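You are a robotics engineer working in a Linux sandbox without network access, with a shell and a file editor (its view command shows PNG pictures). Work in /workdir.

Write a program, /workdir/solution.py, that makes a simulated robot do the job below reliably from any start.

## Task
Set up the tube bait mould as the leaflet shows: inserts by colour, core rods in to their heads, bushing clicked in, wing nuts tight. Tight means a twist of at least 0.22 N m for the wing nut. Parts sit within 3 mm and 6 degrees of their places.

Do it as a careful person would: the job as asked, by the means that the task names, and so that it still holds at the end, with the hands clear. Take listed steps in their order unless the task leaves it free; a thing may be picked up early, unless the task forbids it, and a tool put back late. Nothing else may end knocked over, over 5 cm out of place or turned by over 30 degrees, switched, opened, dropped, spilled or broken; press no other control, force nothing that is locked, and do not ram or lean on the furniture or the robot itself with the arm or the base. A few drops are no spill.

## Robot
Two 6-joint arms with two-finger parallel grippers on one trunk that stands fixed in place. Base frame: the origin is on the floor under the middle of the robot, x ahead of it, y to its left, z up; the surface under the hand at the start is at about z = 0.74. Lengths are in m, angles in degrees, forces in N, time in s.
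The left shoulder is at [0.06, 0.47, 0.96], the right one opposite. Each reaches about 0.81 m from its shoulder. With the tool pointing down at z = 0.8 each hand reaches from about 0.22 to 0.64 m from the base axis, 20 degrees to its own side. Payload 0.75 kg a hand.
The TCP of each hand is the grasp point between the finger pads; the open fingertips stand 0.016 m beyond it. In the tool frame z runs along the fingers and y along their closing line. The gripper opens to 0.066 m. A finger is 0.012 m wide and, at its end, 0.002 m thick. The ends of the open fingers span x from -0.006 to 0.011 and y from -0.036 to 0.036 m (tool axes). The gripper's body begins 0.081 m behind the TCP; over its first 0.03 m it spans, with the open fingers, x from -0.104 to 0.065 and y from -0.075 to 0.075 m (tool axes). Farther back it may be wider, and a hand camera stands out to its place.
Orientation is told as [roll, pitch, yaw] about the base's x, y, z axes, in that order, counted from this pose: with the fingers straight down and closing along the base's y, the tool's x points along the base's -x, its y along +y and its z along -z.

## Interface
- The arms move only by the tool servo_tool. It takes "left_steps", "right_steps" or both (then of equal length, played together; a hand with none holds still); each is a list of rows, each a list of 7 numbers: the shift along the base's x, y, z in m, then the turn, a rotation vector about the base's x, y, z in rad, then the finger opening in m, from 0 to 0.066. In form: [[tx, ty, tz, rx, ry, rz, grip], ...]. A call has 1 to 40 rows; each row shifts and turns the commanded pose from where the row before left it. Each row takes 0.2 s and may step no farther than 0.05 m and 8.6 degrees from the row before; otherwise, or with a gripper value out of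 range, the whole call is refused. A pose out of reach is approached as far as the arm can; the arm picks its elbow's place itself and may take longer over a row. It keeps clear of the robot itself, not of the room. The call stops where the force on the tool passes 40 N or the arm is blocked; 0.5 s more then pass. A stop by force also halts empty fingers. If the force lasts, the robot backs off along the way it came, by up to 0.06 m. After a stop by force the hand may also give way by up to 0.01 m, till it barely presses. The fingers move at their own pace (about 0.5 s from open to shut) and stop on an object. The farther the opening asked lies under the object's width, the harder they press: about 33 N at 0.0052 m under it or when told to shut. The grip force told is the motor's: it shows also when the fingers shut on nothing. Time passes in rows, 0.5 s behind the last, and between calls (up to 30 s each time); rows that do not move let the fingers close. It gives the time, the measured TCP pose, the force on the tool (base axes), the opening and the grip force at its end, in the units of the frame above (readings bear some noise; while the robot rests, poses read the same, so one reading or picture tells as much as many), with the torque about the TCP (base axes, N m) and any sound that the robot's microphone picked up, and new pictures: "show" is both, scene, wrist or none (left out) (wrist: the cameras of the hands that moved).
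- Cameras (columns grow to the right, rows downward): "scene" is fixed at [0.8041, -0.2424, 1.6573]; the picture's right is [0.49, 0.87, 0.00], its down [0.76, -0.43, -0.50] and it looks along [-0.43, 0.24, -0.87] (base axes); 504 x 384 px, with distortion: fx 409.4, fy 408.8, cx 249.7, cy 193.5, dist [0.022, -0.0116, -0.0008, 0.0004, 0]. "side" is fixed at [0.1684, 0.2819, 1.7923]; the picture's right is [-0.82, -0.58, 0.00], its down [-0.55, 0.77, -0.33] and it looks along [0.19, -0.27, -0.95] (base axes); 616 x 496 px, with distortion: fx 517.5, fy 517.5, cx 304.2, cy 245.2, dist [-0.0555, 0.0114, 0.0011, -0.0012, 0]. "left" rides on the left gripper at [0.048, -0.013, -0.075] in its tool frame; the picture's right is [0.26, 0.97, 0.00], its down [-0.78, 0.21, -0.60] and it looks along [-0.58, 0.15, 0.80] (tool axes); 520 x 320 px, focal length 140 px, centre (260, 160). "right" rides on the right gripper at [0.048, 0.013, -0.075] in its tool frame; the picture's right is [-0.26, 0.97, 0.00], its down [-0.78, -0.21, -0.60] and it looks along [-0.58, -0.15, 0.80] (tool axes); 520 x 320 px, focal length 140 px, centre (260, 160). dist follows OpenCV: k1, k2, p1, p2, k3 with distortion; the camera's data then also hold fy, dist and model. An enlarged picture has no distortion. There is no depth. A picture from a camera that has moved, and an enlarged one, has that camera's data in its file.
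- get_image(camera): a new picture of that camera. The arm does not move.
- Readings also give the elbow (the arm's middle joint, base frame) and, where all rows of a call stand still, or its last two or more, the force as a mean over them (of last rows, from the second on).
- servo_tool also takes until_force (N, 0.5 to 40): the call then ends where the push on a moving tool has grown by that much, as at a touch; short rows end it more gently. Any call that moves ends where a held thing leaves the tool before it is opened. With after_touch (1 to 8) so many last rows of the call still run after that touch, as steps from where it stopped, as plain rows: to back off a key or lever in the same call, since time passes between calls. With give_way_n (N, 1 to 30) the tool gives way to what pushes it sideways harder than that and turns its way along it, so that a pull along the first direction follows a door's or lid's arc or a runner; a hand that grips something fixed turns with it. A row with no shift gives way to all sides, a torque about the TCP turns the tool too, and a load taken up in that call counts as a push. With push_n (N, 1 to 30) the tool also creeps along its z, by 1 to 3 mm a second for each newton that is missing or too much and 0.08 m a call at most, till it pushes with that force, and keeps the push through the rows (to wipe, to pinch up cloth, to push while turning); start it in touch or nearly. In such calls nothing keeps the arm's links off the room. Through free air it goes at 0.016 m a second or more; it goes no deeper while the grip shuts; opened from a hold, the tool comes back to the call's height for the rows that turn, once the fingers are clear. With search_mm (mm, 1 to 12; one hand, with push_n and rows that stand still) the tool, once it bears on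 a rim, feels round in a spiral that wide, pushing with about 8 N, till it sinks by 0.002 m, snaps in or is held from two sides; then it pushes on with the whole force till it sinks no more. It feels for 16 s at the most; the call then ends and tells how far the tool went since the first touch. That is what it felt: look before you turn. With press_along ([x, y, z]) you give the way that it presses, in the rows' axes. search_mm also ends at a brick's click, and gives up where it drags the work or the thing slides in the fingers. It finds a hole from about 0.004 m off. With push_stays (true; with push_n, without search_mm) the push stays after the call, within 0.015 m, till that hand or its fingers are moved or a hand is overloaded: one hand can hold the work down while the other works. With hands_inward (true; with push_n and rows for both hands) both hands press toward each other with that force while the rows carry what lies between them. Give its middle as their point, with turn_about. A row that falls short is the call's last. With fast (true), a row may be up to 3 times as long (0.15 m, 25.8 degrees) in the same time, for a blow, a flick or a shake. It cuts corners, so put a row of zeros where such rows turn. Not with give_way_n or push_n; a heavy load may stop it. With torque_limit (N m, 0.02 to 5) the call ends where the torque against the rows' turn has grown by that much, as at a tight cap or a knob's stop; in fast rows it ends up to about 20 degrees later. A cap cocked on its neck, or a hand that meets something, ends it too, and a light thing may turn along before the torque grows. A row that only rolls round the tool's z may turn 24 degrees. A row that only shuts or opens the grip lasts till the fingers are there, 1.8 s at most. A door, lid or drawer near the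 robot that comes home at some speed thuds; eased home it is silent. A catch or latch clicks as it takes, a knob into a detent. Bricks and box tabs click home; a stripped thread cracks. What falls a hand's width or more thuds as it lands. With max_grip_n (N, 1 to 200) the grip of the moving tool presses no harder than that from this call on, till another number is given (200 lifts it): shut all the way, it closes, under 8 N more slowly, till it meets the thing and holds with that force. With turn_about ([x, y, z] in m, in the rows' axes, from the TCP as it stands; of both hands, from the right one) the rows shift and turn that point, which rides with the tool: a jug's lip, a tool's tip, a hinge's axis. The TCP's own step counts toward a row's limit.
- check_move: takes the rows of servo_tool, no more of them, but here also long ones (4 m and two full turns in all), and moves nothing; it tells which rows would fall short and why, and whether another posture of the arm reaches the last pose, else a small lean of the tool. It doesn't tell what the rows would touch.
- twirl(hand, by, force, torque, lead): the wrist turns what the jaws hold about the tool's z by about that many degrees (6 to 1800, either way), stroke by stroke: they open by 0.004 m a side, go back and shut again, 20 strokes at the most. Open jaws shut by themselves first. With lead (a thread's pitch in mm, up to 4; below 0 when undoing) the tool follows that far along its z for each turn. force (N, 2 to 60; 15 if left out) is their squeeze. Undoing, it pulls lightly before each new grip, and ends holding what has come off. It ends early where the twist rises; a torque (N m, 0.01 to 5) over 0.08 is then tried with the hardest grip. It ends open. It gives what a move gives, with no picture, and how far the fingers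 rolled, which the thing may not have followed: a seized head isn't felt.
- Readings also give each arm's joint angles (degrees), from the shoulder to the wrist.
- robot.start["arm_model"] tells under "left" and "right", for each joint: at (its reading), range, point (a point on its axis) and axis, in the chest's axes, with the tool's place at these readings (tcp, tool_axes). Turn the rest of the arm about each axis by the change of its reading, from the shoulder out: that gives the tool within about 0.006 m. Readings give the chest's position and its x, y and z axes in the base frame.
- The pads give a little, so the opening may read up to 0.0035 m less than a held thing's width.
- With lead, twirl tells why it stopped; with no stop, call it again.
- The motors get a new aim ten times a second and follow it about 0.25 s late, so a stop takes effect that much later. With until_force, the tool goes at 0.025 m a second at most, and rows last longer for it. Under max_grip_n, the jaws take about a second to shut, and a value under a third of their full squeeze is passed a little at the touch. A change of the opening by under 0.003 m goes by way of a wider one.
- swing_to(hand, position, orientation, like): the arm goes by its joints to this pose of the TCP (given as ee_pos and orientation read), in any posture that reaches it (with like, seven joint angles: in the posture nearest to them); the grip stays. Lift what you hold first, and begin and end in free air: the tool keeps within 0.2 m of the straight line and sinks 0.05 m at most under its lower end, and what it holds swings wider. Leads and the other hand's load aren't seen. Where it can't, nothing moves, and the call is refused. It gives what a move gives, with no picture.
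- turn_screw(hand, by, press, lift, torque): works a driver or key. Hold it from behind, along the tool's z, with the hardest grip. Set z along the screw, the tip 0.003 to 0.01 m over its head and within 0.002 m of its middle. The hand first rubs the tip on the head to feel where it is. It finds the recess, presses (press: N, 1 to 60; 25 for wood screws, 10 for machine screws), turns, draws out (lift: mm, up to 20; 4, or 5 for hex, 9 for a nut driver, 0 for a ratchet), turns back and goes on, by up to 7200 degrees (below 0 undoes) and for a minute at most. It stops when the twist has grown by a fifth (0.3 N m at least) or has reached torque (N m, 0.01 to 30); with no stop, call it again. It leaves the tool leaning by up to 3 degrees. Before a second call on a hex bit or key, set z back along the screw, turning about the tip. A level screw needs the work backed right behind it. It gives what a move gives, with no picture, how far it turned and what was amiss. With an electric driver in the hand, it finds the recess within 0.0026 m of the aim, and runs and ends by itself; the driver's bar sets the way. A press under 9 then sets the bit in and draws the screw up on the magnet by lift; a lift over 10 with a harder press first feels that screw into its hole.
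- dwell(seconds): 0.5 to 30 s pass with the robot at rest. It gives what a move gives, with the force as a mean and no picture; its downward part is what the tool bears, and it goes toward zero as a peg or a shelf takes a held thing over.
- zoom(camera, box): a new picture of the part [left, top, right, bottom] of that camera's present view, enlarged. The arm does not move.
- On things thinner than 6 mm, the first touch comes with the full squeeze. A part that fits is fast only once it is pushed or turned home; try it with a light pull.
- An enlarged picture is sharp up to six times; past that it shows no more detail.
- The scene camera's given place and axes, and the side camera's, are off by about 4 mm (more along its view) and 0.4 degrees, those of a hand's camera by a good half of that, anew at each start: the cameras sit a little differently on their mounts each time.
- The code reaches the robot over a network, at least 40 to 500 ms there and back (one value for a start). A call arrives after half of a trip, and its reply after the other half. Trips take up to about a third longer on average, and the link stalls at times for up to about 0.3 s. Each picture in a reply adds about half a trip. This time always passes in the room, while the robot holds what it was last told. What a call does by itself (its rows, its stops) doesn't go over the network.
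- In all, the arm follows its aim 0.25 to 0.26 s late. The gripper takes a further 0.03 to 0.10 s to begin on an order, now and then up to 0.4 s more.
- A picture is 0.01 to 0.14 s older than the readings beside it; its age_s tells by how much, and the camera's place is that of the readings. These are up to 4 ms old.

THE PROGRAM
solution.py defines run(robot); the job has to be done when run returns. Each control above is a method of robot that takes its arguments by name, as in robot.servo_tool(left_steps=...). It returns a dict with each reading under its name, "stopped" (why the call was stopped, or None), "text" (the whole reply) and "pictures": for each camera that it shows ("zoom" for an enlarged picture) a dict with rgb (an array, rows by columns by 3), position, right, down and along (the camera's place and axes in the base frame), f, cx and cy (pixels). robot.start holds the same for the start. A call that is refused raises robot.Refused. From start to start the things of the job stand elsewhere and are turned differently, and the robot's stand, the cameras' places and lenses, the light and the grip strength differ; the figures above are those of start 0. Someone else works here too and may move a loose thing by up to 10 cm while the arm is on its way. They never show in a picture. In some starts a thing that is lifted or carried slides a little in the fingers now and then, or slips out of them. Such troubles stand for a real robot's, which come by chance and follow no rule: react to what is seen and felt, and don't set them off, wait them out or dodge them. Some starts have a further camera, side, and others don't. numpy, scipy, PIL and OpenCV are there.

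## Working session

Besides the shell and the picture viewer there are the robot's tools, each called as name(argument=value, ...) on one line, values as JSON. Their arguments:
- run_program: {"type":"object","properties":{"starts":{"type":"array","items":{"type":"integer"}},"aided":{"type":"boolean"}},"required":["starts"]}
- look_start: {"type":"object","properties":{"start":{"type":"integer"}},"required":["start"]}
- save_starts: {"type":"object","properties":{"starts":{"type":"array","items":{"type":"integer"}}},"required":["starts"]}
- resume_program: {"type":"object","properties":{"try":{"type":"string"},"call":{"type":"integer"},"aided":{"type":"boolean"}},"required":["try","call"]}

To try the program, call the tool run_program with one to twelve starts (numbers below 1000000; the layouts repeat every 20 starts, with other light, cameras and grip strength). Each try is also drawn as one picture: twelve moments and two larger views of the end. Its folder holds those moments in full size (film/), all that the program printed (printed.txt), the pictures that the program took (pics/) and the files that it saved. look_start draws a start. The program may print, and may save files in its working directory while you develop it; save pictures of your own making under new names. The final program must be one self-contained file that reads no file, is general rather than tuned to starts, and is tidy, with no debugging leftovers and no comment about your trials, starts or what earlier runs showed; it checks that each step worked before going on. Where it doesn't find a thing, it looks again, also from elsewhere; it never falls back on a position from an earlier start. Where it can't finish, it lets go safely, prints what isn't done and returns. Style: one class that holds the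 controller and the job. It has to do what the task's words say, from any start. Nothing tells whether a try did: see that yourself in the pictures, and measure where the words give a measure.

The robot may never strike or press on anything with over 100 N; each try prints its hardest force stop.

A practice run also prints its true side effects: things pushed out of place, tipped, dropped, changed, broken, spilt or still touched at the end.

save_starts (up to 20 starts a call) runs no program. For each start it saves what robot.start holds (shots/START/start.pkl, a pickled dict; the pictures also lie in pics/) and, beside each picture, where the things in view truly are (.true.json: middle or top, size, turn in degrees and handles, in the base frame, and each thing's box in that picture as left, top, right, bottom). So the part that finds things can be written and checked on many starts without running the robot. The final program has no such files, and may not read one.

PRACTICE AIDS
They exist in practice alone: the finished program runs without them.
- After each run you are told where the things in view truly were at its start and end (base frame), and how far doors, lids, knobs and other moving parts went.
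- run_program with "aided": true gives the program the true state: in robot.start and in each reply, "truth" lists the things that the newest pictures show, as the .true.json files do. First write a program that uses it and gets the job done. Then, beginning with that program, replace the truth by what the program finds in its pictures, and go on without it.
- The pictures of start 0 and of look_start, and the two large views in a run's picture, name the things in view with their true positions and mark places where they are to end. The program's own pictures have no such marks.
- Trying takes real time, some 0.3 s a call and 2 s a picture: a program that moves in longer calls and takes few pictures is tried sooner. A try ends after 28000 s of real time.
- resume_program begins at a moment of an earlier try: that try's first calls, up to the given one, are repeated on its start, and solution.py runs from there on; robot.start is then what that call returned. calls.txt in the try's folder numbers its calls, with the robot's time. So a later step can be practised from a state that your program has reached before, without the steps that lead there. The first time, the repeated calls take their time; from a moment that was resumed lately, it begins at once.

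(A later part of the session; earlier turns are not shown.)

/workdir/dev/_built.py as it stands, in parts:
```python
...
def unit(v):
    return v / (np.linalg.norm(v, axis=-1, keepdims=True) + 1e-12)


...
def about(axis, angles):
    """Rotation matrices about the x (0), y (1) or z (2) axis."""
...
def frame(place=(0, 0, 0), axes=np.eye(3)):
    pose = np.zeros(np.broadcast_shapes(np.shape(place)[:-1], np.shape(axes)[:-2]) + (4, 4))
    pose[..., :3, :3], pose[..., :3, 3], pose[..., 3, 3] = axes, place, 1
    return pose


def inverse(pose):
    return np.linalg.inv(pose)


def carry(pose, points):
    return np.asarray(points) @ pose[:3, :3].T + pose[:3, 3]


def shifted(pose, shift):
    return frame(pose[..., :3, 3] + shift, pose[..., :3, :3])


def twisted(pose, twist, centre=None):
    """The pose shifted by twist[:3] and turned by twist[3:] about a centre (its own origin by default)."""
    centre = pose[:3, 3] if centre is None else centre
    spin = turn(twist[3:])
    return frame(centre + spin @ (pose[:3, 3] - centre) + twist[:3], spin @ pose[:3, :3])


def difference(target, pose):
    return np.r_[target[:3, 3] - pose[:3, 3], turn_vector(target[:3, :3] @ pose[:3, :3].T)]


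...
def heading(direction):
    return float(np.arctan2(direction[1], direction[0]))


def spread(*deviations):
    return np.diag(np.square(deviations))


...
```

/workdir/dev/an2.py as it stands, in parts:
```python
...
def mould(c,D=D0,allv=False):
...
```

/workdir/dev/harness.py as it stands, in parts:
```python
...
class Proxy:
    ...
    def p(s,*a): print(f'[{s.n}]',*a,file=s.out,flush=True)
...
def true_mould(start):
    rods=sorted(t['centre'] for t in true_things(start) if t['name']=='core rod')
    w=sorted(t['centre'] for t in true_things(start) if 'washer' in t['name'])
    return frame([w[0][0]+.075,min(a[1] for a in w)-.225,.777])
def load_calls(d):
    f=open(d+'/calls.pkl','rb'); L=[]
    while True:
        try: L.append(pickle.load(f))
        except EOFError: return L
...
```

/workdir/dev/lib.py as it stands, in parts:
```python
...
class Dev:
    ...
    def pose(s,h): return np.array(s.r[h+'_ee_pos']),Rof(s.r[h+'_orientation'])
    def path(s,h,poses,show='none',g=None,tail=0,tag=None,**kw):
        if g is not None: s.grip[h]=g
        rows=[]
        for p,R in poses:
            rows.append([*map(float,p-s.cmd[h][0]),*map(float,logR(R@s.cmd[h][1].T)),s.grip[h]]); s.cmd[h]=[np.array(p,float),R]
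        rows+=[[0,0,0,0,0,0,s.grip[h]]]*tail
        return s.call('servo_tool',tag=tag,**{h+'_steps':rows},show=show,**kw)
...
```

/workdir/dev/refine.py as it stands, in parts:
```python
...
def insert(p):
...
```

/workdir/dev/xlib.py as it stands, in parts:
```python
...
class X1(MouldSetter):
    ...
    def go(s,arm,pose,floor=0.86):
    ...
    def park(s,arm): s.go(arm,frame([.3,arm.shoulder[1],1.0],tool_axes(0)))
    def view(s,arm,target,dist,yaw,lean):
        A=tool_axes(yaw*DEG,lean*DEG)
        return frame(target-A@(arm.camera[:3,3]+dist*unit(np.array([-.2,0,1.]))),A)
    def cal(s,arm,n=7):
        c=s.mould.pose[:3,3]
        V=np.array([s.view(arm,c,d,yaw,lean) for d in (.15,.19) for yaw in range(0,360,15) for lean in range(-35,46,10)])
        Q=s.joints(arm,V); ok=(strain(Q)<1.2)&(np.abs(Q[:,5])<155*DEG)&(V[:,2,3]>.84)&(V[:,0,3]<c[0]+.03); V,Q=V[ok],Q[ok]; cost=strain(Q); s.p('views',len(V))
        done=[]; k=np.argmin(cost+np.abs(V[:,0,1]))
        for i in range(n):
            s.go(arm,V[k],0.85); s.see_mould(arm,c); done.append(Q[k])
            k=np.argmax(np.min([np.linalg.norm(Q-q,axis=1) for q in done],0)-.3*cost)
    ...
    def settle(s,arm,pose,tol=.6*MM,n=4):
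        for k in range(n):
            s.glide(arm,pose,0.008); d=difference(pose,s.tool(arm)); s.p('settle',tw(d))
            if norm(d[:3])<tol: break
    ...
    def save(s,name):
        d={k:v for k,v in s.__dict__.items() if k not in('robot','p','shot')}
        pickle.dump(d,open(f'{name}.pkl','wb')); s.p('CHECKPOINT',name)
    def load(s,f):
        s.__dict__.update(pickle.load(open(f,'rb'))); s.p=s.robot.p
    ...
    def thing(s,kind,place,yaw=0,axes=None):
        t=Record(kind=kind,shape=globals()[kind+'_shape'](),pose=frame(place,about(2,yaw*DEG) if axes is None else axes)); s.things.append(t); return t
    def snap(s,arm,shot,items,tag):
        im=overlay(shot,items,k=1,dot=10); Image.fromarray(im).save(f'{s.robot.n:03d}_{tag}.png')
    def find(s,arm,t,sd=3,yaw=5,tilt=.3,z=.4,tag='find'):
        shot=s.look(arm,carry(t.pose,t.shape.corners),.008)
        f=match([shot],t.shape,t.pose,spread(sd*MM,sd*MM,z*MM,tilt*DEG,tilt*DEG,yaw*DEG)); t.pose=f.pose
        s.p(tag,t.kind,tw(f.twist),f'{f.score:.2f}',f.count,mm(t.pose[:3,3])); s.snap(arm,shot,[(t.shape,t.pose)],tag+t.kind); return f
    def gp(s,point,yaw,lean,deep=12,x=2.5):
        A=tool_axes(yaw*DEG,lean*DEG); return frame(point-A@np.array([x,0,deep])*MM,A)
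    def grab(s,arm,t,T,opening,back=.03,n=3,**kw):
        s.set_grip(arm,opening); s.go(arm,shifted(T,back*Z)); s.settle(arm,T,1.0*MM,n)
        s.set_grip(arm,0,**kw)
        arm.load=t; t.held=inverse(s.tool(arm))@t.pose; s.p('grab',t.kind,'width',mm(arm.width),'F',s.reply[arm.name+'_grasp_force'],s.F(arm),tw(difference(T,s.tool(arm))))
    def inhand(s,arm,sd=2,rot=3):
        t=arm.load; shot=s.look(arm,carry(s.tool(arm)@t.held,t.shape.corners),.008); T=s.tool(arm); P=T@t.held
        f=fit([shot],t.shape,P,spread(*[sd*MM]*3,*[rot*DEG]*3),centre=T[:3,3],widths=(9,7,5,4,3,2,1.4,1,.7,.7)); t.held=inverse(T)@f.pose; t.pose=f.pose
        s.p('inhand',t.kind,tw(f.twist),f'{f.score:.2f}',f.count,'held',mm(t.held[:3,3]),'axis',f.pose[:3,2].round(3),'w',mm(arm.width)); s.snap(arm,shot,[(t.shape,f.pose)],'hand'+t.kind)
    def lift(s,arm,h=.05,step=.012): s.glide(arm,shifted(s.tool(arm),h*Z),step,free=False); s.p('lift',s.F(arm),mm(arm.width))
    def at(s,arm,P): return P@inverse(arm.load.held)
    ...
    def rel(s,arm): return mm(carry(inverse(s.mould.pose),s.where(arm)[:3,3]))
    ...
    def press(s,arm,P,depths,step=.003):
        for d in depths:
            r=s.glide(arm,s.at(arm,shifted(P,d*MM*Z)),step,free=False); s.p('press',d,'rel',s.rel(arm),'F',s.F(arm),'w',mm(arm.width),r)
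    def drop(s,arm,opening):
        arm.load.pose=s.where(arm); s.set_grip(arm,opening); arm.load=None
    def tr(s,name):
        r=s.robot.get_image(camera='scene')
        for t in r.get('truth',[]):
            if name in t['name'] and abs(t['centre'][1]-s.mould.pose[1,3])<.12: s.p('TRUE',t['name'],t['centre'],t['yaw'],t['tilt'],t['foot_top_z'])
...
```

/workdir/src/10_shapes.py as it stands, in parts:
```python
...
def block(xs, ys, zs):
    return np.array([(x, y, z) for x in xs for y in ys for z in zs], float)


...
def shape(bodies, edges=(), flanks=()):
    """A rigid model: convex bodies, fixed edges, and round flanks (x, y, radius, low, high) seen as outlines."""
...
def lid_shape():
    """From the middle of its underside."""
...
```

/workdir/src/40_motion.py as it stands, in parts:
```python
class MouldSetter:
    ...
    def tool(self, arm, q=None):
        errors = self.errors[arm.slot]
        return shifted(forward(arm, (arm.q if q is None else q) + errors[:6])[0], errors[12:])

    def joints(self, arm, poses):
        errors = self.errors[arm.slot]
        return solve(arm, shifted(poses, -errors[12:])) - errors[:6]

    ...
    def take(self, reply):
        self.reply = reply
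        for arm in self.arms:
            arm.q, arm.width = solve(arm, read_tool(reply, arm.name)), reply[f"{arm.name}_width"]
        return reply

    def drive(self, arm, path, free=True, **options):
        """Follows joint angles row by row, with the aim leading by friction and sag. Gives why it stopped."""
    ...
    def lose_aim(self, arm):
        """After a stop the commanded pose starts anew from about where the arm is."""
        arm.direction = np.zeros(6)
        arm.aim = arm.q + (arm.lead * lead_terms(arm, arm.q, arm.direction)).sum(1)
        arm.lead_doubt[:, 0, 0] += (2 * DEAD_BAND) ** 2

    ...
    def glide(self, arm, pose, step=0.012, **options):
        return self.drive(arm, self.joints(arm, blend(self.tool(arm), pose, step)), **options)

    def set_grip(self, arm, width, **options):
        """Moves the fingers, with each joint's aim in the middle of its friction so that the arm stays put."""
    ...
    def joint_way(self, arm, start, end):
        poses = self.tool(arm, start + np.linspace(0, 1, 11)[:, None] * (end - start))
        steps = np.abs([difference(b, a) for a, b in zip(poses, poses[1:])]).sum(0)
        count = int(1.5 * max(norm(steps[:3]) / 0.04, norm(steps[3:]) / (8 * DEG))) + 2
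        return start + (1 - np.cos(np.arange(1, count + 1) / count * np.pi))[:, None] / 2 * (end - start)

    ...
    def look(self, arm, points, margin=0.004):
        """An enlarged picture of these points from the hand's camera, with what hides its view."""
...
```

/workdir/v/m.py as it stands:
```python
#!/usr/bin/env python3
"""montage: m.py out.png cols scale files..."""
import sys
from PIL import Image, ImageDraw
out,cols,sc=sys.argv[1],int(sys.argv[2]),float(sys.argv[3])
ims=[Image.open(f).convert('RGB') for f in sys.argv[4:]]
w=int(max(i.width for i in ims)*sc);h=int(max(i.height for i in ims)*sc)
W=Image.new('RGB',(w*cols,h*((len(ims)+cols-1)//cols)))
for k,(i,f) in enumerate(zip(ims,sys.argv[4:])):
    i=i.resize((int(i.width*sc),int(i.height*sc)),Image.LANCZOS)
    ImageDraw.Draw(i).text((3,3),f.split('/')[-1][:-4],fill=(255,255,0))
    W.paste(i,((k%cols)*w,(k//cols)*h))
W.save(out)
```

resume_program(try="016_start1", call=79)

```text
start 1: the program ran to its end; ended at 263 s after 18 calls; force stops 0; side effects: none; picture: runs/017_start1/film.png
truly, at the start (base frame, m): guide pin middle [0.537, -0.005, 0.766], turned -32.0 degrees; guide pin middle [0.312, 0.342, 0.766], turned -63.0 degrees; red skirt insert middle [0.379, -0.276, 0.759], turned -136.0 degrees; core rod middle [0.476, -0.19, 0.765], turned -90.0 degrees; gold skirt insert middle [0.394, -0.371, 0.759], turned -54.0 degrees; core rod middle [0.476, -0.228, 0.765], turned -90.0 degrees; green skirt insert middle [0.276, -0.179, 0.759], turned -46.0 degrees; core rod middle [0.476, -0.266, 0.765], turned -90.0 degrees; blue skirt insert middle [0.31, -0.307, 0.759], turned 110.0 degrees; core rod middle [0.476, -0.304, 0.765], turned -90.0 degrees; purple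 skirt insert middle [0.354, -0.225, 0.759], turned 144.0 degrees; core rod middle [0.476, -0.342, 0.765], turned -90.0 degrees; tube mould lid middle [0.485, 0.29, 0.784], turned -90.0 degrees; clamp washer middle [0.36, 0.225, 0.761], turned -90.0 degrees; clamp washer middle [0.36, 0.275, 0.761], turned -90.0 degrees; sprue bushing middle [0.425, -0.132, 0.762], turned -101.0 degrees
truly, at the end (base frame, m): guide pin middle [0.537, -0.005, 0.766], turned -32.0 degrees; guide pin middle [0.312, 0.342, 0.766], turned -63.0 degrees; red skirt insert middle [0.379, -0.276, 0.759], turned -136.0 degrees; core rod middle [0.476, -0.19, 0.765], turned -90.0 degrees; gold skirt insert middle [0.394, -0.371, 0.759], turned -54.0 degrees; core rod middle [0.476, -0.228, 0.765], turned -90.0 degrees; green skirt insert middle [0.276, -0.179, 0.759], turned -46.0 degrees; core rod middle [0.476, -0.266, 0.765], turned -90.0 degrees; blue skirt insert middle [0.31, -0.307, 0.759], turned 110.0 degrees; core rod middle [0.476, -0.304, 0.765], turned -90.0 degrees; purple skirt insert middle [0.354, -0.225, 0.759], turned 144.0 degrees; core rod middle [0.476, -0.342, 0.765], turned -90.0 degrees; tube mould lid middle [0.436, -0.001, 0.798], turned -90.0 degrees; clamp washer middle [0.435, 0.085, 0.792], turned -100.0 degrees; clamp washer middle [0.36, 0.275, 0.761], turned -90.0 degrees; sprue bushing middle [0.425, -0.132, 0.762], turned -101.0 degrees
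```

```bash
cd /workdir; d=$(ls -d runs/017*); cut -c1-420 $d/log.txt; python v/m.py v/a.png 3 1 $d/0*.png $d/1*.png
```

```text
[80] press -1 rel [ 0.5 84.7 25. ] F [-4.3  3.8  3.8] w 15.6 None
[81] press -2 rel [ 0.6 84.7 25. ] F [-7.9  7.7  2.9] w 15.6 None
[82] rot -40 [ 0.4 84.6 24.8] [-7.4  6.6  4. ] [-0.2, -0.17, 0.01] 15.6 None [-45.  46.  66.  -1.  69. -35.]
[83] rot -80 [ 0.2 84.7 24.6] [-6.4  6.1  3.2] [-0.11, -0.05, 0.05] 15.6 None [-45.  46.  64.  -1.  70.   6.]
[84] rot -120 [ 0.  84.9 24.5] [-6.   5.   4.8] [-0.11, -0.03, 0.05] 15.6 None [-45.  46.  64.  -1.  71.  46.]
[85] rot -160 [ 0.2 85.1 24.3] [-5.   4.6  3.4] [-0.19, -0.16, 0.06] 15.6 None [-45.  47.  62.  -1.  72.  85.]
[86] inhand nut [0.2 0.5 0.1]mm [-0.94  0.04  4.49]deg 0.76 150 held [ 0.2 -0.3 15.2] axis [-0.001  0.011  1.   ] w 15.6
[88] lift [ 0.2 -1.  -4.3] 29.9
[89] find nut [-0.1  0.2  0.1]mm [0.19 0.49 0.04]deg 0.71 195 [438.5  84.4 801.4]
[89] CHECKPOINT started
[89] [-45.  46.  64.  -1.  71. -99.]
[90] go left [ 0.1 -0.6  1.2]mm [ 0.07 -0.2   0.06]deg None
[91] settle [-1.2 -0.9 -1.8]mm [-0.06  0.27 -0.21]deg
[92] settle [ 0.  -0.5  1. ]mm [-0.   -0.14  0.2 ]deg
[93] settle [-0.9 -0.  -0.4]mm [ 0.04  0.07 -0.31]deg
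[94]     twirl stopped: None | fingers rolled: 280.0 / strokes: 5
[94] clock: 259.2
left_ee_pos: [0.4379, 0.0867, 0.8119]
left_orientation: [-0.2, 0.8, 164.6]
left_force: [-4.1, 3.6, 0.7]
left_mean force: [-2.75, 3.18, 0.7]
left_ft_torque: [-0.1, 0.0, 0.01]
left_width: 0.0659
left_grasp_force: 0.1
left_joint angles: [45.6, 46.3, 0.0, 65.6, -0.6, 67.4, -149.6]
left_elbo [  1.8  -1.2 -10.9] [-46.  46.  66.   1.  67. 150.] 259.2
[96] lift [ 1.8 -1.4 -4.6] 30.1
[97] find nut [ 0.6  0.1 -0.8]mm [ 1.11 -0.24 -8.68]deg 0.48 225 [439.1  84.6 800.5]Traceback (most recent call last):
  File "/workdir/v/m.py", line 6, in <module>
    ims=[Image.open(f).convert('RGB') for f in sys.argv[4:]]
         ~~~~~~~~~~^^^
    fp = builtins.open(filename, "rb")
FileNotFoundError: [Errno 2] No such file or directory: 'runs/017_start1/1*.png'
```

```bash
cd /workdir; d=$(ls -d runs/017*); python v/m.py v/a.png 3 1 $d/0*.png; python - <<'EOF'
import sys; sys.path.insert(0,'/workdir/dev')
from harness import *
L=load_calls('/workdir/runs/017_start1')
for c in L[1:]:
    if c[0]=='twirl': print(c[2]['text'][300:]); print([k for k in c[2] if not k.startswith(('left','right'))])
print([round(c[2].get('clock',0),1) for c in L[1:]])
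EOF
```

```text
w: [0.2426, 0.2861, 1.126]
right_ee_pos: [0.2987, -0.4698, 1.0016]
right_orientation: [0.2, -0.6, 0.0]
right_force: [0.6, -1.1, -0.2]
right_mean force: [-0.05, 0.05, -0.1]
right_ft_torque: [-0.01, 0.0, 0.01]
right_width: 0.0659
right_grasp_force: 0.0
right_joint angles: [-0.1, -22.0, 0.0, 123.4, 0.2, 78.1, -0.2]
right_elbow: [0.005, -0.4705, 1.2578]
chest position: [-0.0, -0.0, 0.96]
chest axes: [[1.0, 0.0, 0.0], [0.0, 1.0, 0.0], [0.0, 0.0, 1.0]]
fingers rolled: 280.0
strokes: 5
['stopped', 'text', 'clock', 'chest position', 'chest axes', 'fingers rolled', 'strokes', 'pictures']
[158.5, 159.7, 162.0, 164.2, 166.4, 168.6, 0, 170.9, 172.9, 0, 181.6, 183.5, 184.6, 185.5, 259.2, 260.6, 262.6, 0]
```

View /workdir/v/a.png

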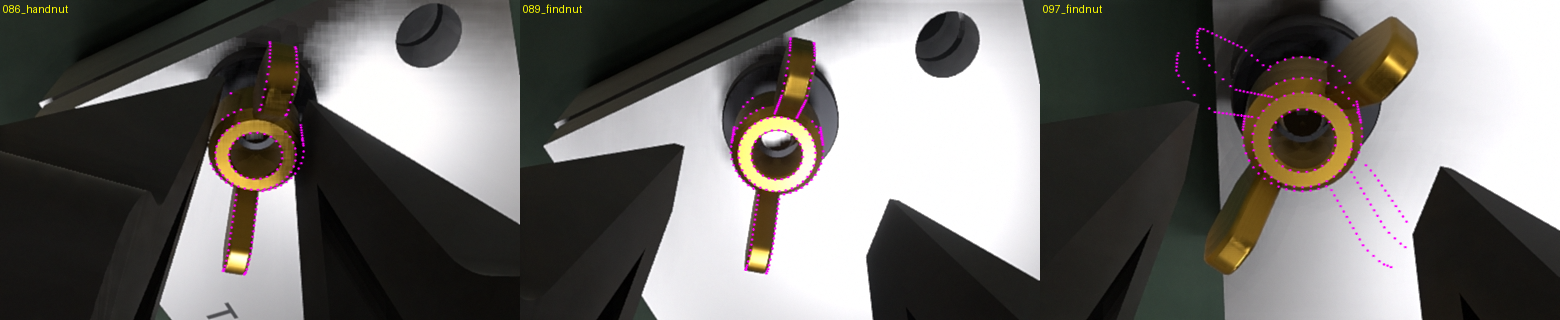

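```bash
cd /workdir; cat >> dev/xlib.py <<'EOF'
    def wing(s,a,n):
        shot=s.look(a,carry(n.pose,block((-21,21),(-21,21),(0,22))*MM),.002)
        F=[fit([shot],n.shape,twisted(n.pose,np.r_[0,0,0,0,0,y*DEG]),spread(.7*MM,.7*MM,1*MM,.3*DEG,.3*DEG,10*DEG),widths=(14,9,6,4,3,2,1.4,1)) for y in range(0,180,15)]
        f=max(F,key=lambda f:f.score); n.pose=f.pose; s.p('wing',round(heading(n.pose[:3,0])/DEG%180),mm(carry(inverse(s.mould.pose),n.pose[:3,3])),round(f.score,2)); s.snap(a,shot,[(n.shape,n.pose)],'wing')
    def spanner(s,a,n,lean,roll,up=0,h=.0075):
        c=carry(s.mould.pose,[0,.085,0]); c[2]=n.pose[2,3]+h
        z=unit(unit((c-a.shoulder)*[1,1,0])*np.tan(lean*DEG)-Z); y=unit(np.cross(z,n.pose[:3,0])); A=np.c_[np.cross(y,z),y,z]@about(2,roll*DEG)
        return frame(c-A@[.001,0,.015+up],A)
EOF
cat > dev/exp.py <<'EOF'
from xlib import *
def run(robot):
    J=X1.__new__(X1); J.robot=Proxy(robot,89); J.load('/workdir/runs/017_start1/started.pkl'); p=J.p; a=J.L; n=J.things[-1]
    J.set_grip(a,.023); lean=20
    for k in range(13):
        r0=min((0,180),key=lambda r:(J.joints(a,J.spanner(a,n,lean,r))[5]+165*DEG)%(2*np.pi))
        q6=J.joints(a,J.spanner(a,n,lean,r0))[5]/DEG; span=min(224,165-q6)
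        path=np.vstack([J.joint_way(a,a.q,J.joints(a,J.spanner(a,n,lean,r0,.025))),J.joints(a,np.array([J.spanner(a,n,lean,r0,u) for u in (.018,.011,.005,.001,0)]))])
        J.drive(a,path); p('down',tw(difference(J.spanner(a,n,lean,r0),J.tool(a))),round(q6))
        if k==7: J.save('k7')
        r=J.drive(a,J.joints(a,np.array([J.spanner(a,n,lean,r0+t) for t in np.linspace(0,span,int(span/(8 if k<7 else 5))+1)[1:]])),free=False,torque_limit=.3)
        done=a.q[5]/DEG-q6
        p('stroke',k,round(done),'of',round(span),r,J.reply['left_ft_torque'],J.F(a),mm(a.width),tw(difference(J.spanner(a,n,lean,r0+done),J.tool(a))),J.reply['clock'])
        if r: J.save('tight')
        J.drive(a,J.joints(a,np.array([J.spanner(a,n,lean,r0+done-b,u) for b,u in ((8,0),(16,0),(24,0),(30,.008),(30,.02),(30,.03))])),free=False)
        J.wing(a,n)
        if r: break
EOF
```

```text
(no output)
```

resume_program(try="017_start1", call=89)

```text
start 1: the program ran to its end; ended at 410 s after 59 calls; force stops 0; side effects: none; picture: runs/018_start1/film.png
truly, at the start (base frame, m): guide pin middle [0.537, -0.005, 0.766], turned -32.0 degrees; guide pin middle [0.312, 0.342, 0.766], turned -63.0 degrees; red skirt insert middle [0.379, -0.276, 0.759], turned -136.0 degrees; core rod middle [0.476, -0.19, 0.765], turned -90.0 degrees; gold skirt insert middle [0.394, -0.371, 0.759], turned -54.0 degrees; core rod middle [0.476, -0.228, 0.765], turned -90.0 degrees; green skirt insert middle [0.276, -0.179, 0.759], turned -46.0 degrees; core rod middle [0.476, -0.266, 0.765], turned -90.0 degrees; blue skirt insert middle [0.31, -0.307, 0.759], turned 110.0 degrees; core rod middle [0.476, -0.304, 0.765], turned -90.0 degrees; purple skirt insert middle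 [0.354, -0.225, 0.759], turned 144.0 degrees; core rod middle [0.476, -0.342, 0.765], turned -90.0 degrees; tube mould lid middle [0.485, 0.29, 0.784], turned -90.0 degrees; clamp washer middle [0.36, 0.225, 0.761], turned -90.0 degrees; clamp washer middle [0.36, 0.275, 0.761], turned -90.0 degrees; sprue bushing middle [0.425, -0.132, 0.762], turned -101.0 degrees
truly, at the end (base frame, m): guide pin middle [0.537, -0.005, 0.766], turned -32.0 degrees; guide pin middle [0.312, 0.342, 0.766], turned -63.0 degrees; red skirt insert middle [0.379, -0.276, 0.759], turned -136.0 degrees; core rod middle [0.476, -0.19, 0.765], turned -90.0 degrees; gold skirt insert middle [0.394, -0.371, 0.759], turned -54.0 degrees; core rod middle [0.476, -0.228, 0.765], turned -90.0 degrees; green skirt insert middle [0.276, -0.179, 0.759], turned -46.0 degrees; core rod middle [0.476, -0.266, 0.765], turned -90.0 degrees; blue skirt insert middle [0.31, -0.307, 0.759], turned 110.0 degrees; core rod middle [0.476, -0.304, 0.765], turned -90.0 degrees; purple skirt insert middle [0.354, -0.225, 0.759], turned 144.0 degrees; core rod middle [0.476, -0.342, 0.765], turned -90.0 degrees; tube mould lid middle [0.436, -0.001, 0.798], turned -90.0 degrees; clamp washer middle [0.436, 0.085, 0.792], turned -90.0 degrees; clamp washer middle [0.36, 0.275, 0.761], turned -90.0 degrees; sprue bushing middle [0.425, -0.132, 0.762], turned -101.0 degrees
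```

```bash
cd /workdir; d=$(ls -d runs/018*); cut -c1-260 $d/log.txt; python v/m.py v/a.png 4 .7 $d/*wing.png
```

```text
[92] down [-0.  -1.2 -0.8]mm [ 0.11  0.   -0.54]deg -98
[93] stroke 0 223 of 224 None [0.08, 0.21, 0.03] [ 4.3 -5.5 -1. ] 23.2 [-0.6 -0.3 -0.8]mm [-0.07  0.32  0.38]deg 190.6
[95] wing 55 [-0.1 85.1 23.6] 0.8
[97] down [-0.5  0.6 -0.5]mm [ 0.02 -0.17 -0.26]deg -98
[98] stroke 1 223 of 224 None [0.16, 0.16, 0.0] [ 5.6 -5.4 -1.9] 23.2 [-0.1  0.4 -0.8]mm [-0.24  0.25  0.54]deg 211.5
[100] wing 54 [-0.  85.3 23.1] 0.8
[102] down [-0.3 -0.7  0.2]mm [ 0.07 -0.15 -0.42]deg -97
[103] stroke 2 223 of 224 None [0.1, 0.13, 0.03] [ 3.5 -3.7 -0.7] 23.0 [-1.1 -1.2  0.2]mm [-0.36  0.34  0.48]deg 231.6
[105] wing 56 [ 0.  85.1 22.5] 0.8
[107] down [ 0.1 -0.7  0.7]mm [-0.03 -0.11 -0.32]deg -99
[108] stroke 3 223 of 224 None [0.15, 0.19, 0.02] [ 6.3 -5.9 -1.1] 23.1 [-0.2  0.5 -0.6]mm [0.11 0.38 0.4 ]deg 251.4
[110] wing 55 [ 0.  85.1 21.9] 0.8
[112] down [-0.4 -0.8 -0.9]mm [-0.01 -0.04  0.04]deg -98
[113] stroke 4 223 of 224 None [0.09, 0.18, 0.07] [ 5.  -6.6 -2.1] 23.1 [ 0.1  0.6 -0.8]mm [-0.02  0.34  0.48]deg 271.9
[115] wing 54 [-0.2 84.7 21.1] 0.79
[117] down [-0.1 -0.1 -0.3]mm [ 0.2   0.02 -0.23]deg -98
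[118] stroke 5 223 of 224 None [0.13, 0.21, 0.06] [ 4.8 -5.1 -1.5] 22.9 [-0.5 -0.6 -0.5]mm [-0.2   0.25  0.4 ]deg 292.0
[120] wing 55 [ 0.  85.  20.3] 0.79
[122] down [-1.  -0.2  0.5]mm [ 0.09  0.03 -0.63]deg -98
[123] stroke 6 223 of 224 None [0.09, 0.14, 0.02] [ 5.3 -5.  -1.4] 23.2 [-0.5  0.5 -0.8]mm [-0.36  0.34  0.66]deg 312.5
[125] wing 54 [-0.1 85.  19.8] 0.8
[127] down [-0.5  0.1  0.9]mm [ 0.14 -0.07 -0.32]deg -97
[127] CHECKPOINT k7
[129] stroke 7 223 of 224 None [0.1, 0.24, 0.07] [ 4.5 -4.5 -0.5] 22.9 [-0.5 -0.3 -1.3]mm [-0.31  0.41  0.61]deg 337.2
[131] wing 55 [-0.1 85.  19.3] 0.79
[133] down [-0.4 -0.3 -0.3]mm [ 0.01 -0.06 -0.32]deg -98
[135] stroke 8 223 of 224 None [0.15, 0.16, 0.01] [ 7.1 -5.9 -2.4] 23.0 [-0.3 -0.2 -1. ]mm [-0.33  0.47  0.69]deg 361.0
[137] wing 56 [-0.3 85.1 18.8] 0.8
[139] down [-0.6  1.  -1.2]mm [ 0.2  -0.4  -0.13]deg -99
[141] stroke 9 223 of 224 None [0.05, 0.12, 0.02] [ 4.6 -4.3 -1.1] 23.0 [-0.8 -0.6 -0.2]mm [-0.66  0.37  0.77]deg 385.1
[143] wing 56 [ 0.  84.9 18.2] 0.79
[145] down [-0.2 -2.1 -0.3]mm [-0.04  0.16 -0.32]deg -99
[146]     servo_tool stopped: stopped in row 38 (left hand): the torque grew by the amount asked; the commanded pose is now the measured one | stopped in row 38 (left hand): the torque grew by the amount asked; the commanded pose is now the measured one
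[146] stroke 10 184 of 224 stopped in row 38 (left hand): the torque grew by the amount asked; the commanded pose is now the measured one [0.12, 0.09, 0.04] [ 0.2 -0.3  1.5] 23.7 [0.4 0.  1.7]mm [-0.52  0.08  0.64]deg 407.5
[146] CHECKPOINT tight
[148] wing 102 [ 0.1 84.9 17.8] 0.79
```

```bash
cd /workdir; cat > dev/exp.py <<'EOF'
from xlib import *
def run(robot):
    J=X1.__new__(X1); J.robot=Proxy(robot,146); J.load('/workdir/runs/018_start1/tight.pkl'); p=J.p; a=J.L; n=J.things[-1]
    q0=a.q.copy(); T=J.tool(a); z=T[:3,2]
    def row(d):
        J.take(J.robot.servo_tool(left_steps=[[0,0,0,*(z*d*DEG),a.grip]]+[[0]*6+[a.grip]]*2)); r=J.reply
        return f"roll {(a.q[5]-q0[5])/DEG:.1f} tq {np.array(r['left_ft_torque'])@z:.3f} {r['left_ft_torque']} w {mm(a.width)} d {mm(J.tool(a)[:3,3]-T[:3,3])}"
    c=0
    for d in [-3,-3,3,3]+[1.5]*8+[3]*6+[-8,-8,-8]:
        c+=d; p(c,row(d))
    J.lose_aim(a); J.glide(a,shifted(J.tool(a),-.03*z),free=False); J.wing(a,n); J.tr('lid')
EOF
```

```text
(no output)
```

resume_program(try="018_start1", call=146, aided=true)

```text
start 1: the program ran to its end; ended at 437 s after 24 calls; force stops 0; side effects: none; picture: runs/019_start1/film.png
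truly, at the start (base frame, m): guide pin middle [0.537, -0.005, 0.766], turned -32.0 degrees; guide pin middle [0.312, 0.342, 0.766], turned -63.0 degrees; red skirt insert middle [0.379, -0.276, 0.759], turned -136.0 degrees; core rod middle [0.476, -0.19, 0.765], turned -90.0 degrees; gold skirt insert middle [0.394, -0.371, 0.759], turned -54.0 degrees; core rod middle [0.476, -0.228, 0.765], turned -90.0 degrees; green skirt insert middle [0.276, -0.179, 0.759], turned -46.0 degrees; core rod middle [0.476, -0.266, 0.765], turned -90.0 degrees; blue skirt insert middle [0.31, -0.307, 0.759], turned 110.0 degrees; core rod middle [0.476, -0.304, 0.765], turned -90.0 degrees; purple skirt insert middle [0.354, -0.225, 0.759], turned 144.0 degrees; core rod middle [0.476, -0.342, 0.765], turned -90.0 degrees; tube mould lid middle [0.485, 0.29, 0.784], turned -90.0 degrees; clamp washer middle [0.36, 0.225, 0.761], turned -90.0 degrees; clamp washer middle [0.36, 0.275, 0.761], turned -90.0 degrees; sprue bushing middle [0.425, -0.132, 0.762], turned -101.0 degrees
truly, at the end (base frame, m): guide pin middle [0.537, -0.005, 0.766], turned -32.0 degrees; guide pin middle [0.312, 0.342, 0.766], turned -63.0 degrees; red skirt insert middle [0.379, -0.276, 0.759], turned -136.0 degrees; core rod middle [0.476, -0.19, 0.765], turned -90.0 degrees; gold skirt insert middle [0.394, -0.371, 0.759], turned -54.0 degrees; core rod middle [0.476, -0.228, 0.765], turned -90.0 degrees; green skirt insert middle [0.276, -0.179, 0.759], turned -46.0 degrees; core rod middle [0.476, -0.266, 0.765], turned -90.0 degrees; blue skirt insert middle [0.31, -0.307, 0.759], turned 110.0 degrees; core rod middle [0.476, -0.304, 0.765], turned -90.0 degrees; purple skirt insert middle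 [0.354, -0.225, 0.759], turned 144.0 degrees; core rod middle [0.476, -0.342, 0.765], turned -90.0 degrees; tube mould lid middle [0.436, -0.001, 0.798], turned -90.0 degrees; clamp washer middle [0.436, 0.085, 0.792], turned -91.0 degrees; clamp washer middle [0.36, 0.275, 0.761], turned -90.0 degrees; sprue bushing middle [0.425, -0.132, 0.762], turned -101.0 degrees
```

```bash
cd /workdir; d=$(ls -d runs/019*); cut -c1-200 $d/log.txt
```

```text
[147] -3 roll -3.4 tq -0.017 [0.17, 0.2, 0.01] w 22.8 d [ 0.1 -0.2 -0.3]
[148] -6 roll -7.1 tq -0.052 [0.1, 0.2, 0.03] w 22.7 d [ 0.8  0.1 -0.3]
[149] -3 roll -4.6 tq -0.005 [-0.11, -0.17, 0.02] w 22.7 d [-0.4  0.2 -0.4]
[150] 0 roll -1.9 tq -0.068 [-0.04, -0.03, 0.07] w 22.8 d [-0.3  0.1 -0.4]
[151] 1.5 roll -0.3 tq -0.092 [-0.12, -0.09, 0.09] w 23.1 d [-0.1  0.3 -0.4]
[152] 3.0 roll 0.6 tq -0.191 [-0.19, -0.1, 0.18] w 23.6 d [-0.1  0.5 -0.4]
[153] 4.5 roll 1.2 tq -0.318 [-0.3, -0.07, 0.28] w 24.0 d [-0.1  0.5 -0.4]
[154] 6.0 roll 3.0 tq -0.330 [-0.26, -0.14, 0.32] w 23.9 d [ 0.   0.7 -0.5]
[155] 7.5 roll 4.6 tq -0.361 [-0.3, -0.13, 0.34] w 24.3 d [ 0.2  0.8 -0.5]
[156] 9.0 roll 5.3 tq -0.441 [-0.39, -0.08, 0.39] w 24.3 d [ 0.3  1.  -0.5]
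[157] 10.5 roll 6.5 tq -0.521 [-0.37, -0.08, 0.48] w 24.2 d [ 0.3  1.1 -0.5]
[158] 12.0 roll 8.3 tq -0.464 [-0.07, 0.18, 0.43] w 24.2 d [ 0.4  1.2 -0.6]
[159] 15.0 roll 11.2 tq -0.453 [-0.42, -0.1, 0.4] w 25.3 d [ 0.4  1.7 -0.5]
[160] 18.0 roll 13.5 tq -0.524 [-0.41, -0.07, 0.47] w 25.3 d [ 0.6  2.  -0.6]
[161] 21.0 roll 16.5 tq -0.608 [-0.16, 0.22, 0.55] w 25.9 d [ 1.   2.3 -0.6]
[162] 24.0 roll 21.7 tq -0.141 [0.09, 0.13, 0.14] w 24.4 d [ 1.8  4.6 -0.9]
[163] 27.0 roll 25.2 tq -0.113 [0.09, 0.09, 0.12] w 24.6 d [ 2.3  5.1 -0.9]
[164] 30.0 roll 27.8 tq -0.248 [-0.05, 0.16, 0.21] w 24.8 d [ 2.8  5.3 -1. ]
[165] 22.0 roll 21.8 tq 0.014 [-0.1, -0.08, -0.02] w 24.0 d [ 3.3  5.5 -0.8]
[166]     servo_tool stopped: stopped in row 3 (left hand): the held thing left the tool; the commanded pose is now the measured one | stopped in row 3 (left hand): the held thing left the tool; the c
[166] 14.0 roll 12.7 tq -0.028 [0.18, 0.18, 0.03] w 23.3 d [ 0.7  2.3 -0.6]
[167] 6.0 roll 5.7 tq 0.019 [-0.14, -0.1, -0.03] w 22.7 d [ 3.6  5.  -0.6]
[169] wing 91 [ 0.7 85.  17.8] 0.85
[170]     get_image stopped: None | taken
[170] TRUE tube mould lid [0.436, -0.001, 0.798] -90.0 0 [0.777, 0.819]
```

```bash
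cd /workdir; cat > dev/exp.py <<'EOF'
from xlib import *
def run(robot):
    J=X1.__new__(X1); J.robot=Proxy(robot,42); J.load('/workdir/runs/016_start1/lidon.pkl'); p=J.p; a=J.L; M=J.mould.pose; J.mould.shape=lid_shape()
    n=J.thing('nut',carry(M,[-.075,.335,-.0194]))
    J.go(a,J.view(a,n.pose[:3,3],.13,0,25)); J.find(a,n)
    J.grab(a,n,J.gp(carry(n.pose,[0,0,.006]),0,30,12,4),.035); J.lift(a,.06); J.inhand(a)
    P=J.mould.pose@frame([0,.085,.025],about(2,-30*DEG)); J.go(a,J.at(a,shifted(P,.005*Z)),.86); J.inhand(a,1,1); J.settle(a,J.at(a,shifted(P,.003*Z)),.8*MM)
    J.press(a,P,[-2]); 
    poses=[J.at(a,twisted(P,np.r_[0,0,-2*MM,0,0,-t*DEG])) for t in range(5,31,5)]
    J.drive(a,J.joints(a,np.array(poses)),free=False); p('rot',J.rel(a)); J.inhand(a,1,2)
    J.glide(a,J.at(a,twisted(P,np.r_[0,0,5*MM,0,0,-30*DEG])),.003,free=False); p('pull',J.rel(a),J.F(a))
    J.drop(a,.03); J.lift(a,.04); J.wing(a,n)
    J.park(a); a=J.R; J.cal(a,6); off=J.mould.pose[:3,3]-true_mould(1)[:3,3]
    b=J.thing('bushing',off+[.425,-.132,.762]); S=[]
    for yaw,lean in ((40,35),(110,25),(-30,25),(45,0)):
        J.go(a,J.view(a,b.pose[:3,3],.11,yaw,lean),.87); s=J.look(a,carry(b.pose,b.shape.corners),.006); s.image=None; S.append(s)
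    pickle.dump((b.pose,S),open('bush.pkl','wb')); J.find(a,b)
    J.grab(a,b,J.gp(carry(b.pose,[0,0,.007]),0,25,12,3),.04); J.lift(a,.08); J.inhand(a)
    P=J.mould.pose@frame([.034,0,.0125+.011]); J.go(a,J.at(a,shifted(P,.02*Z)),.87); J.inhand(a,1,1); J.settle(a,J.at(a,shifted(P,.003*Z)),.8*MM); J.save('bush')
    J.press(a,P,[-2,-4,-6,-8]); J.inhand(a,1,1); J.tr('bush')
    J.drop(a,.032); J.lift(a,.04); J.find(a,b,1,1,2,2); J.tr('bush'); J.set_grip(a,.018); J.save('bushrel')
    top=carry(J.mould.pose,[.034,0,.0245]); T=J.gp(top,0,25,16,6); J.settle(a,shifted(T,.015*Z),1*MM)
    for d in (8,4,0,-4,-8,-12,-16,-20,-25):
        r=J.glide(a,shifted(T,d*MM*Z),.004,free=False); p('push',d,tw(difference(J.tool(a),T)),J.F(a),r)
    J.glide(a,shifted(T,.04*Z),free=False); J.tr('bush'); J.find(a,b,1,1,2,3)
EOF
```

```text
(no output)
```

resume_program(try="016_start1", call=42, aided=true)

```text
start 1: the program crashed; ended at 188 s after 36 calls; force stops 0; side effects: none; picture: runs/020_start1/film.png
truly, at the start (base frame, m): guide pin middle [0.537, -0.005, 0.766], turned -32.0 degrees; guide pin middle [0.312, 0.342, 0.766], turned -63.0 degrees; red skirt insert middle [0.379, -0.276, 0.759], turned -136.0 degrees; core rod middle [0.476, -0.19, 0.765], turned -90.0 degrees; gold skirt insert middle [0.394, -0.371, 0.759], turned -54.0 degrees; core rod middle [0.476, -0.228, 0.765], turned -90.0 degrees; green skirt insert middle [0.276, -0.179, 0.759], turned -46.0 degrees; core rod middle [0.476, -0.266, 0.765], turned -90.0 degrees; blue skirt insert middle [0.31, -0.307, 0.759], turned 110.0 degrees; core rod middle [0.476, -0.304, 0.765], turned -90.0 degrees; purple skirt insert middle [0.354, -0.225, 0.759], turned 144.0 degrees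; core rod middle [0.476, -0.342, 0.765], turned -90.0 degrees; tube mould lid middle [0.485, 0.29, 0.784], turned -90.0 degrees; clamp washer middle [0.36, 0.225, 0.761], turned -90.0 degrees; clamp washer middle [0.36, 0.275, 0.761], turned -90.0 degrees; sprue bushing middle [0.425, -0.132, 0.762], turned -101.0 degrees
truly, at the end (base frame, m): guide pin middle [0.537, -0.005, 0.766], turned -32.0 degrees; guide pin middle [0.312, 0.342, 0.766], turned -63.0 degrees; red skirt insert middle [0.379, -0.276, 0.759], turned -136.0 degrees; core rod middle [0.476, -0.19, 0.765], turned -90.0 degrees; gold skirt insert middle [0.394, -0.371, 0.759], turned -54.0 degrees; core rod middle [0.476, -0.228, 0.765], turned -90.0 degrees; green skirt insert middle [0.276, -0.179, 0.759], turned -46.0 degrees; core rod middle [0.476, -0.266, 0.765], turned -90.0 degrees; blue skirt insert middle [0.31, -0.307, 0.759], turned 110.0 degrees; core rod middle [0.476, -0.304, 0.765], turned -90.0 degrees; purple skirt insert middle [0.354, -0.225, 0.759], turned 144.0 degrees; core rod middle [0.476, -0.342, 0.765], turned -90.0 degrees; tube mould lid middle [0.434, 0.001, 0.798], turned -89.0 degrees; clamp washer middle [0.36, 0.225, 0.761], turned -90.0 degrees; clamp washer middle [0.36, 0.275, 0.761], turned -90.0 degrees; sprue bushing middle [0.425, -0.132, 0.762], turned -101.0 degrees
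Traceback (most recent call last):
  File "/workdir/dev/exp.py", line 16, in run
    J.go(a,J.view(a,b.pose[:3,3],.11,yaw,lean),.87); s=J.look(a,carry(b.pose,b.shape.corners),.006); s.image=None; S.append(s)
    ~~~~^^^^^^^^^^^^^^^^^^^^^^^^^^^^^^^^^^^^^^^^^^^
  File "/workdir/dev/xlib.py", line 8, in go
    q=s.joints(arm,pose); assert np.isfinite(strain(q)),(q/DEG)
                                 ~~~~~~~~~~~^^^^^^^^^^^
AssertionError: [ 40.9378  27.954  111.8266  -4.0443   6.8197   0.6991]
```

```bash
cd /workdir; d=$(ls -d runs/020*); grep -av -e '] go' -e get_image -e settle -e '] lift' $d/log.txt | cut -c1-170; python v/m.py v/a.png 4 .75 $d/[01]*.png
```

```text
[44] find nut [ 0.9 -0.4  0.3]mm [-0.04 -0.   -0.02]deg 0.64 142 [365.1 334.4 758.1]
[51] grab nut width 15.7 F 32.9 [ 0.3 -2.4 -0.5] [ 0.   0.2 -0. ]mm [ 0.06  0.13 -0.13]deg
[53] inhand nut [ 0.8 -0.3  0.5]mm [-1.67 -0.43 -0.73]deg 0.65 97 held [ 5.9 -0.6 17.2] axis [-0.014  0.028  1.   ] w 15.7
[56] inhand nut [-0.2  0.2  0.1]mm [-0.06 -0.35  0.16]deg 0.66 96 held [ 6.  -0.5 17. ] axis [-0.003 -0.004  1.   ] w 15.7
[58] press -2 rel [-0.4 84.6 23.8] F [-2.9  3.6  4.2] w 15.8 None
[59] rot [-0.8 84.5 23.8]
[60] inhand nut [ 0.1 -0.  -0.1]mm [-0.16  0.37 -0.23]deg 0.66 106 held [ 6.  -0.6 17.1] axis [0.005 0.003 1.   ] w 15.8
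[61] pull [-2.5 85.1 23.6] [  7.7  -9.5 -11.2]
[64] wing 120 [-2.4 85.3 24.5] 0.81
[65] views 123
[67] cal 207 [ -2.6 -10.4  -1.1]mm [-3.04  0.91  4.06]deg [ 0.1  0.2 -0.3 -0.3 -1.2  5. ] [0.2 0.7 0.2]
[70] cal 278 [-0.2 -0.4 -0.2]mm [ 0.12 -0.01  0.13]deg [ 0.2  0.2 -0.3 -0.4 -1.1  5.2] [0.5 0.3 0.1]
[72] cal 267 [-0.5 -0.5 -0.2]mm [-0.32  0.55  0.09]deg [-0.1  0.3 -0.5 -0.3 -1.3  4.5] [0.5 0.8 0.8]
[74] cal 237 [ 0.1 -0.6 -0.3]mm [0.09 0.15 0.08]deg [-0.2  0.3 -0.5 -0.3 -1.2  4.3] [0.6 0.5 1.5]
[76] cal 316 [ 0.4 -0.   0.5]mm [0.12 0.1  0.07]deg [-0.2  0.1 -0.3 -0.3 -1.3  4.2] [0.7 0.7 1.9]
[78] cal 250 [-0.1  0.7  0.2]mm [-0.06  0.04  0.04]deg [-0.2  0.2 -0.5 -0.4 -1.3  4.3] [0.5 0.7 2. ]
```

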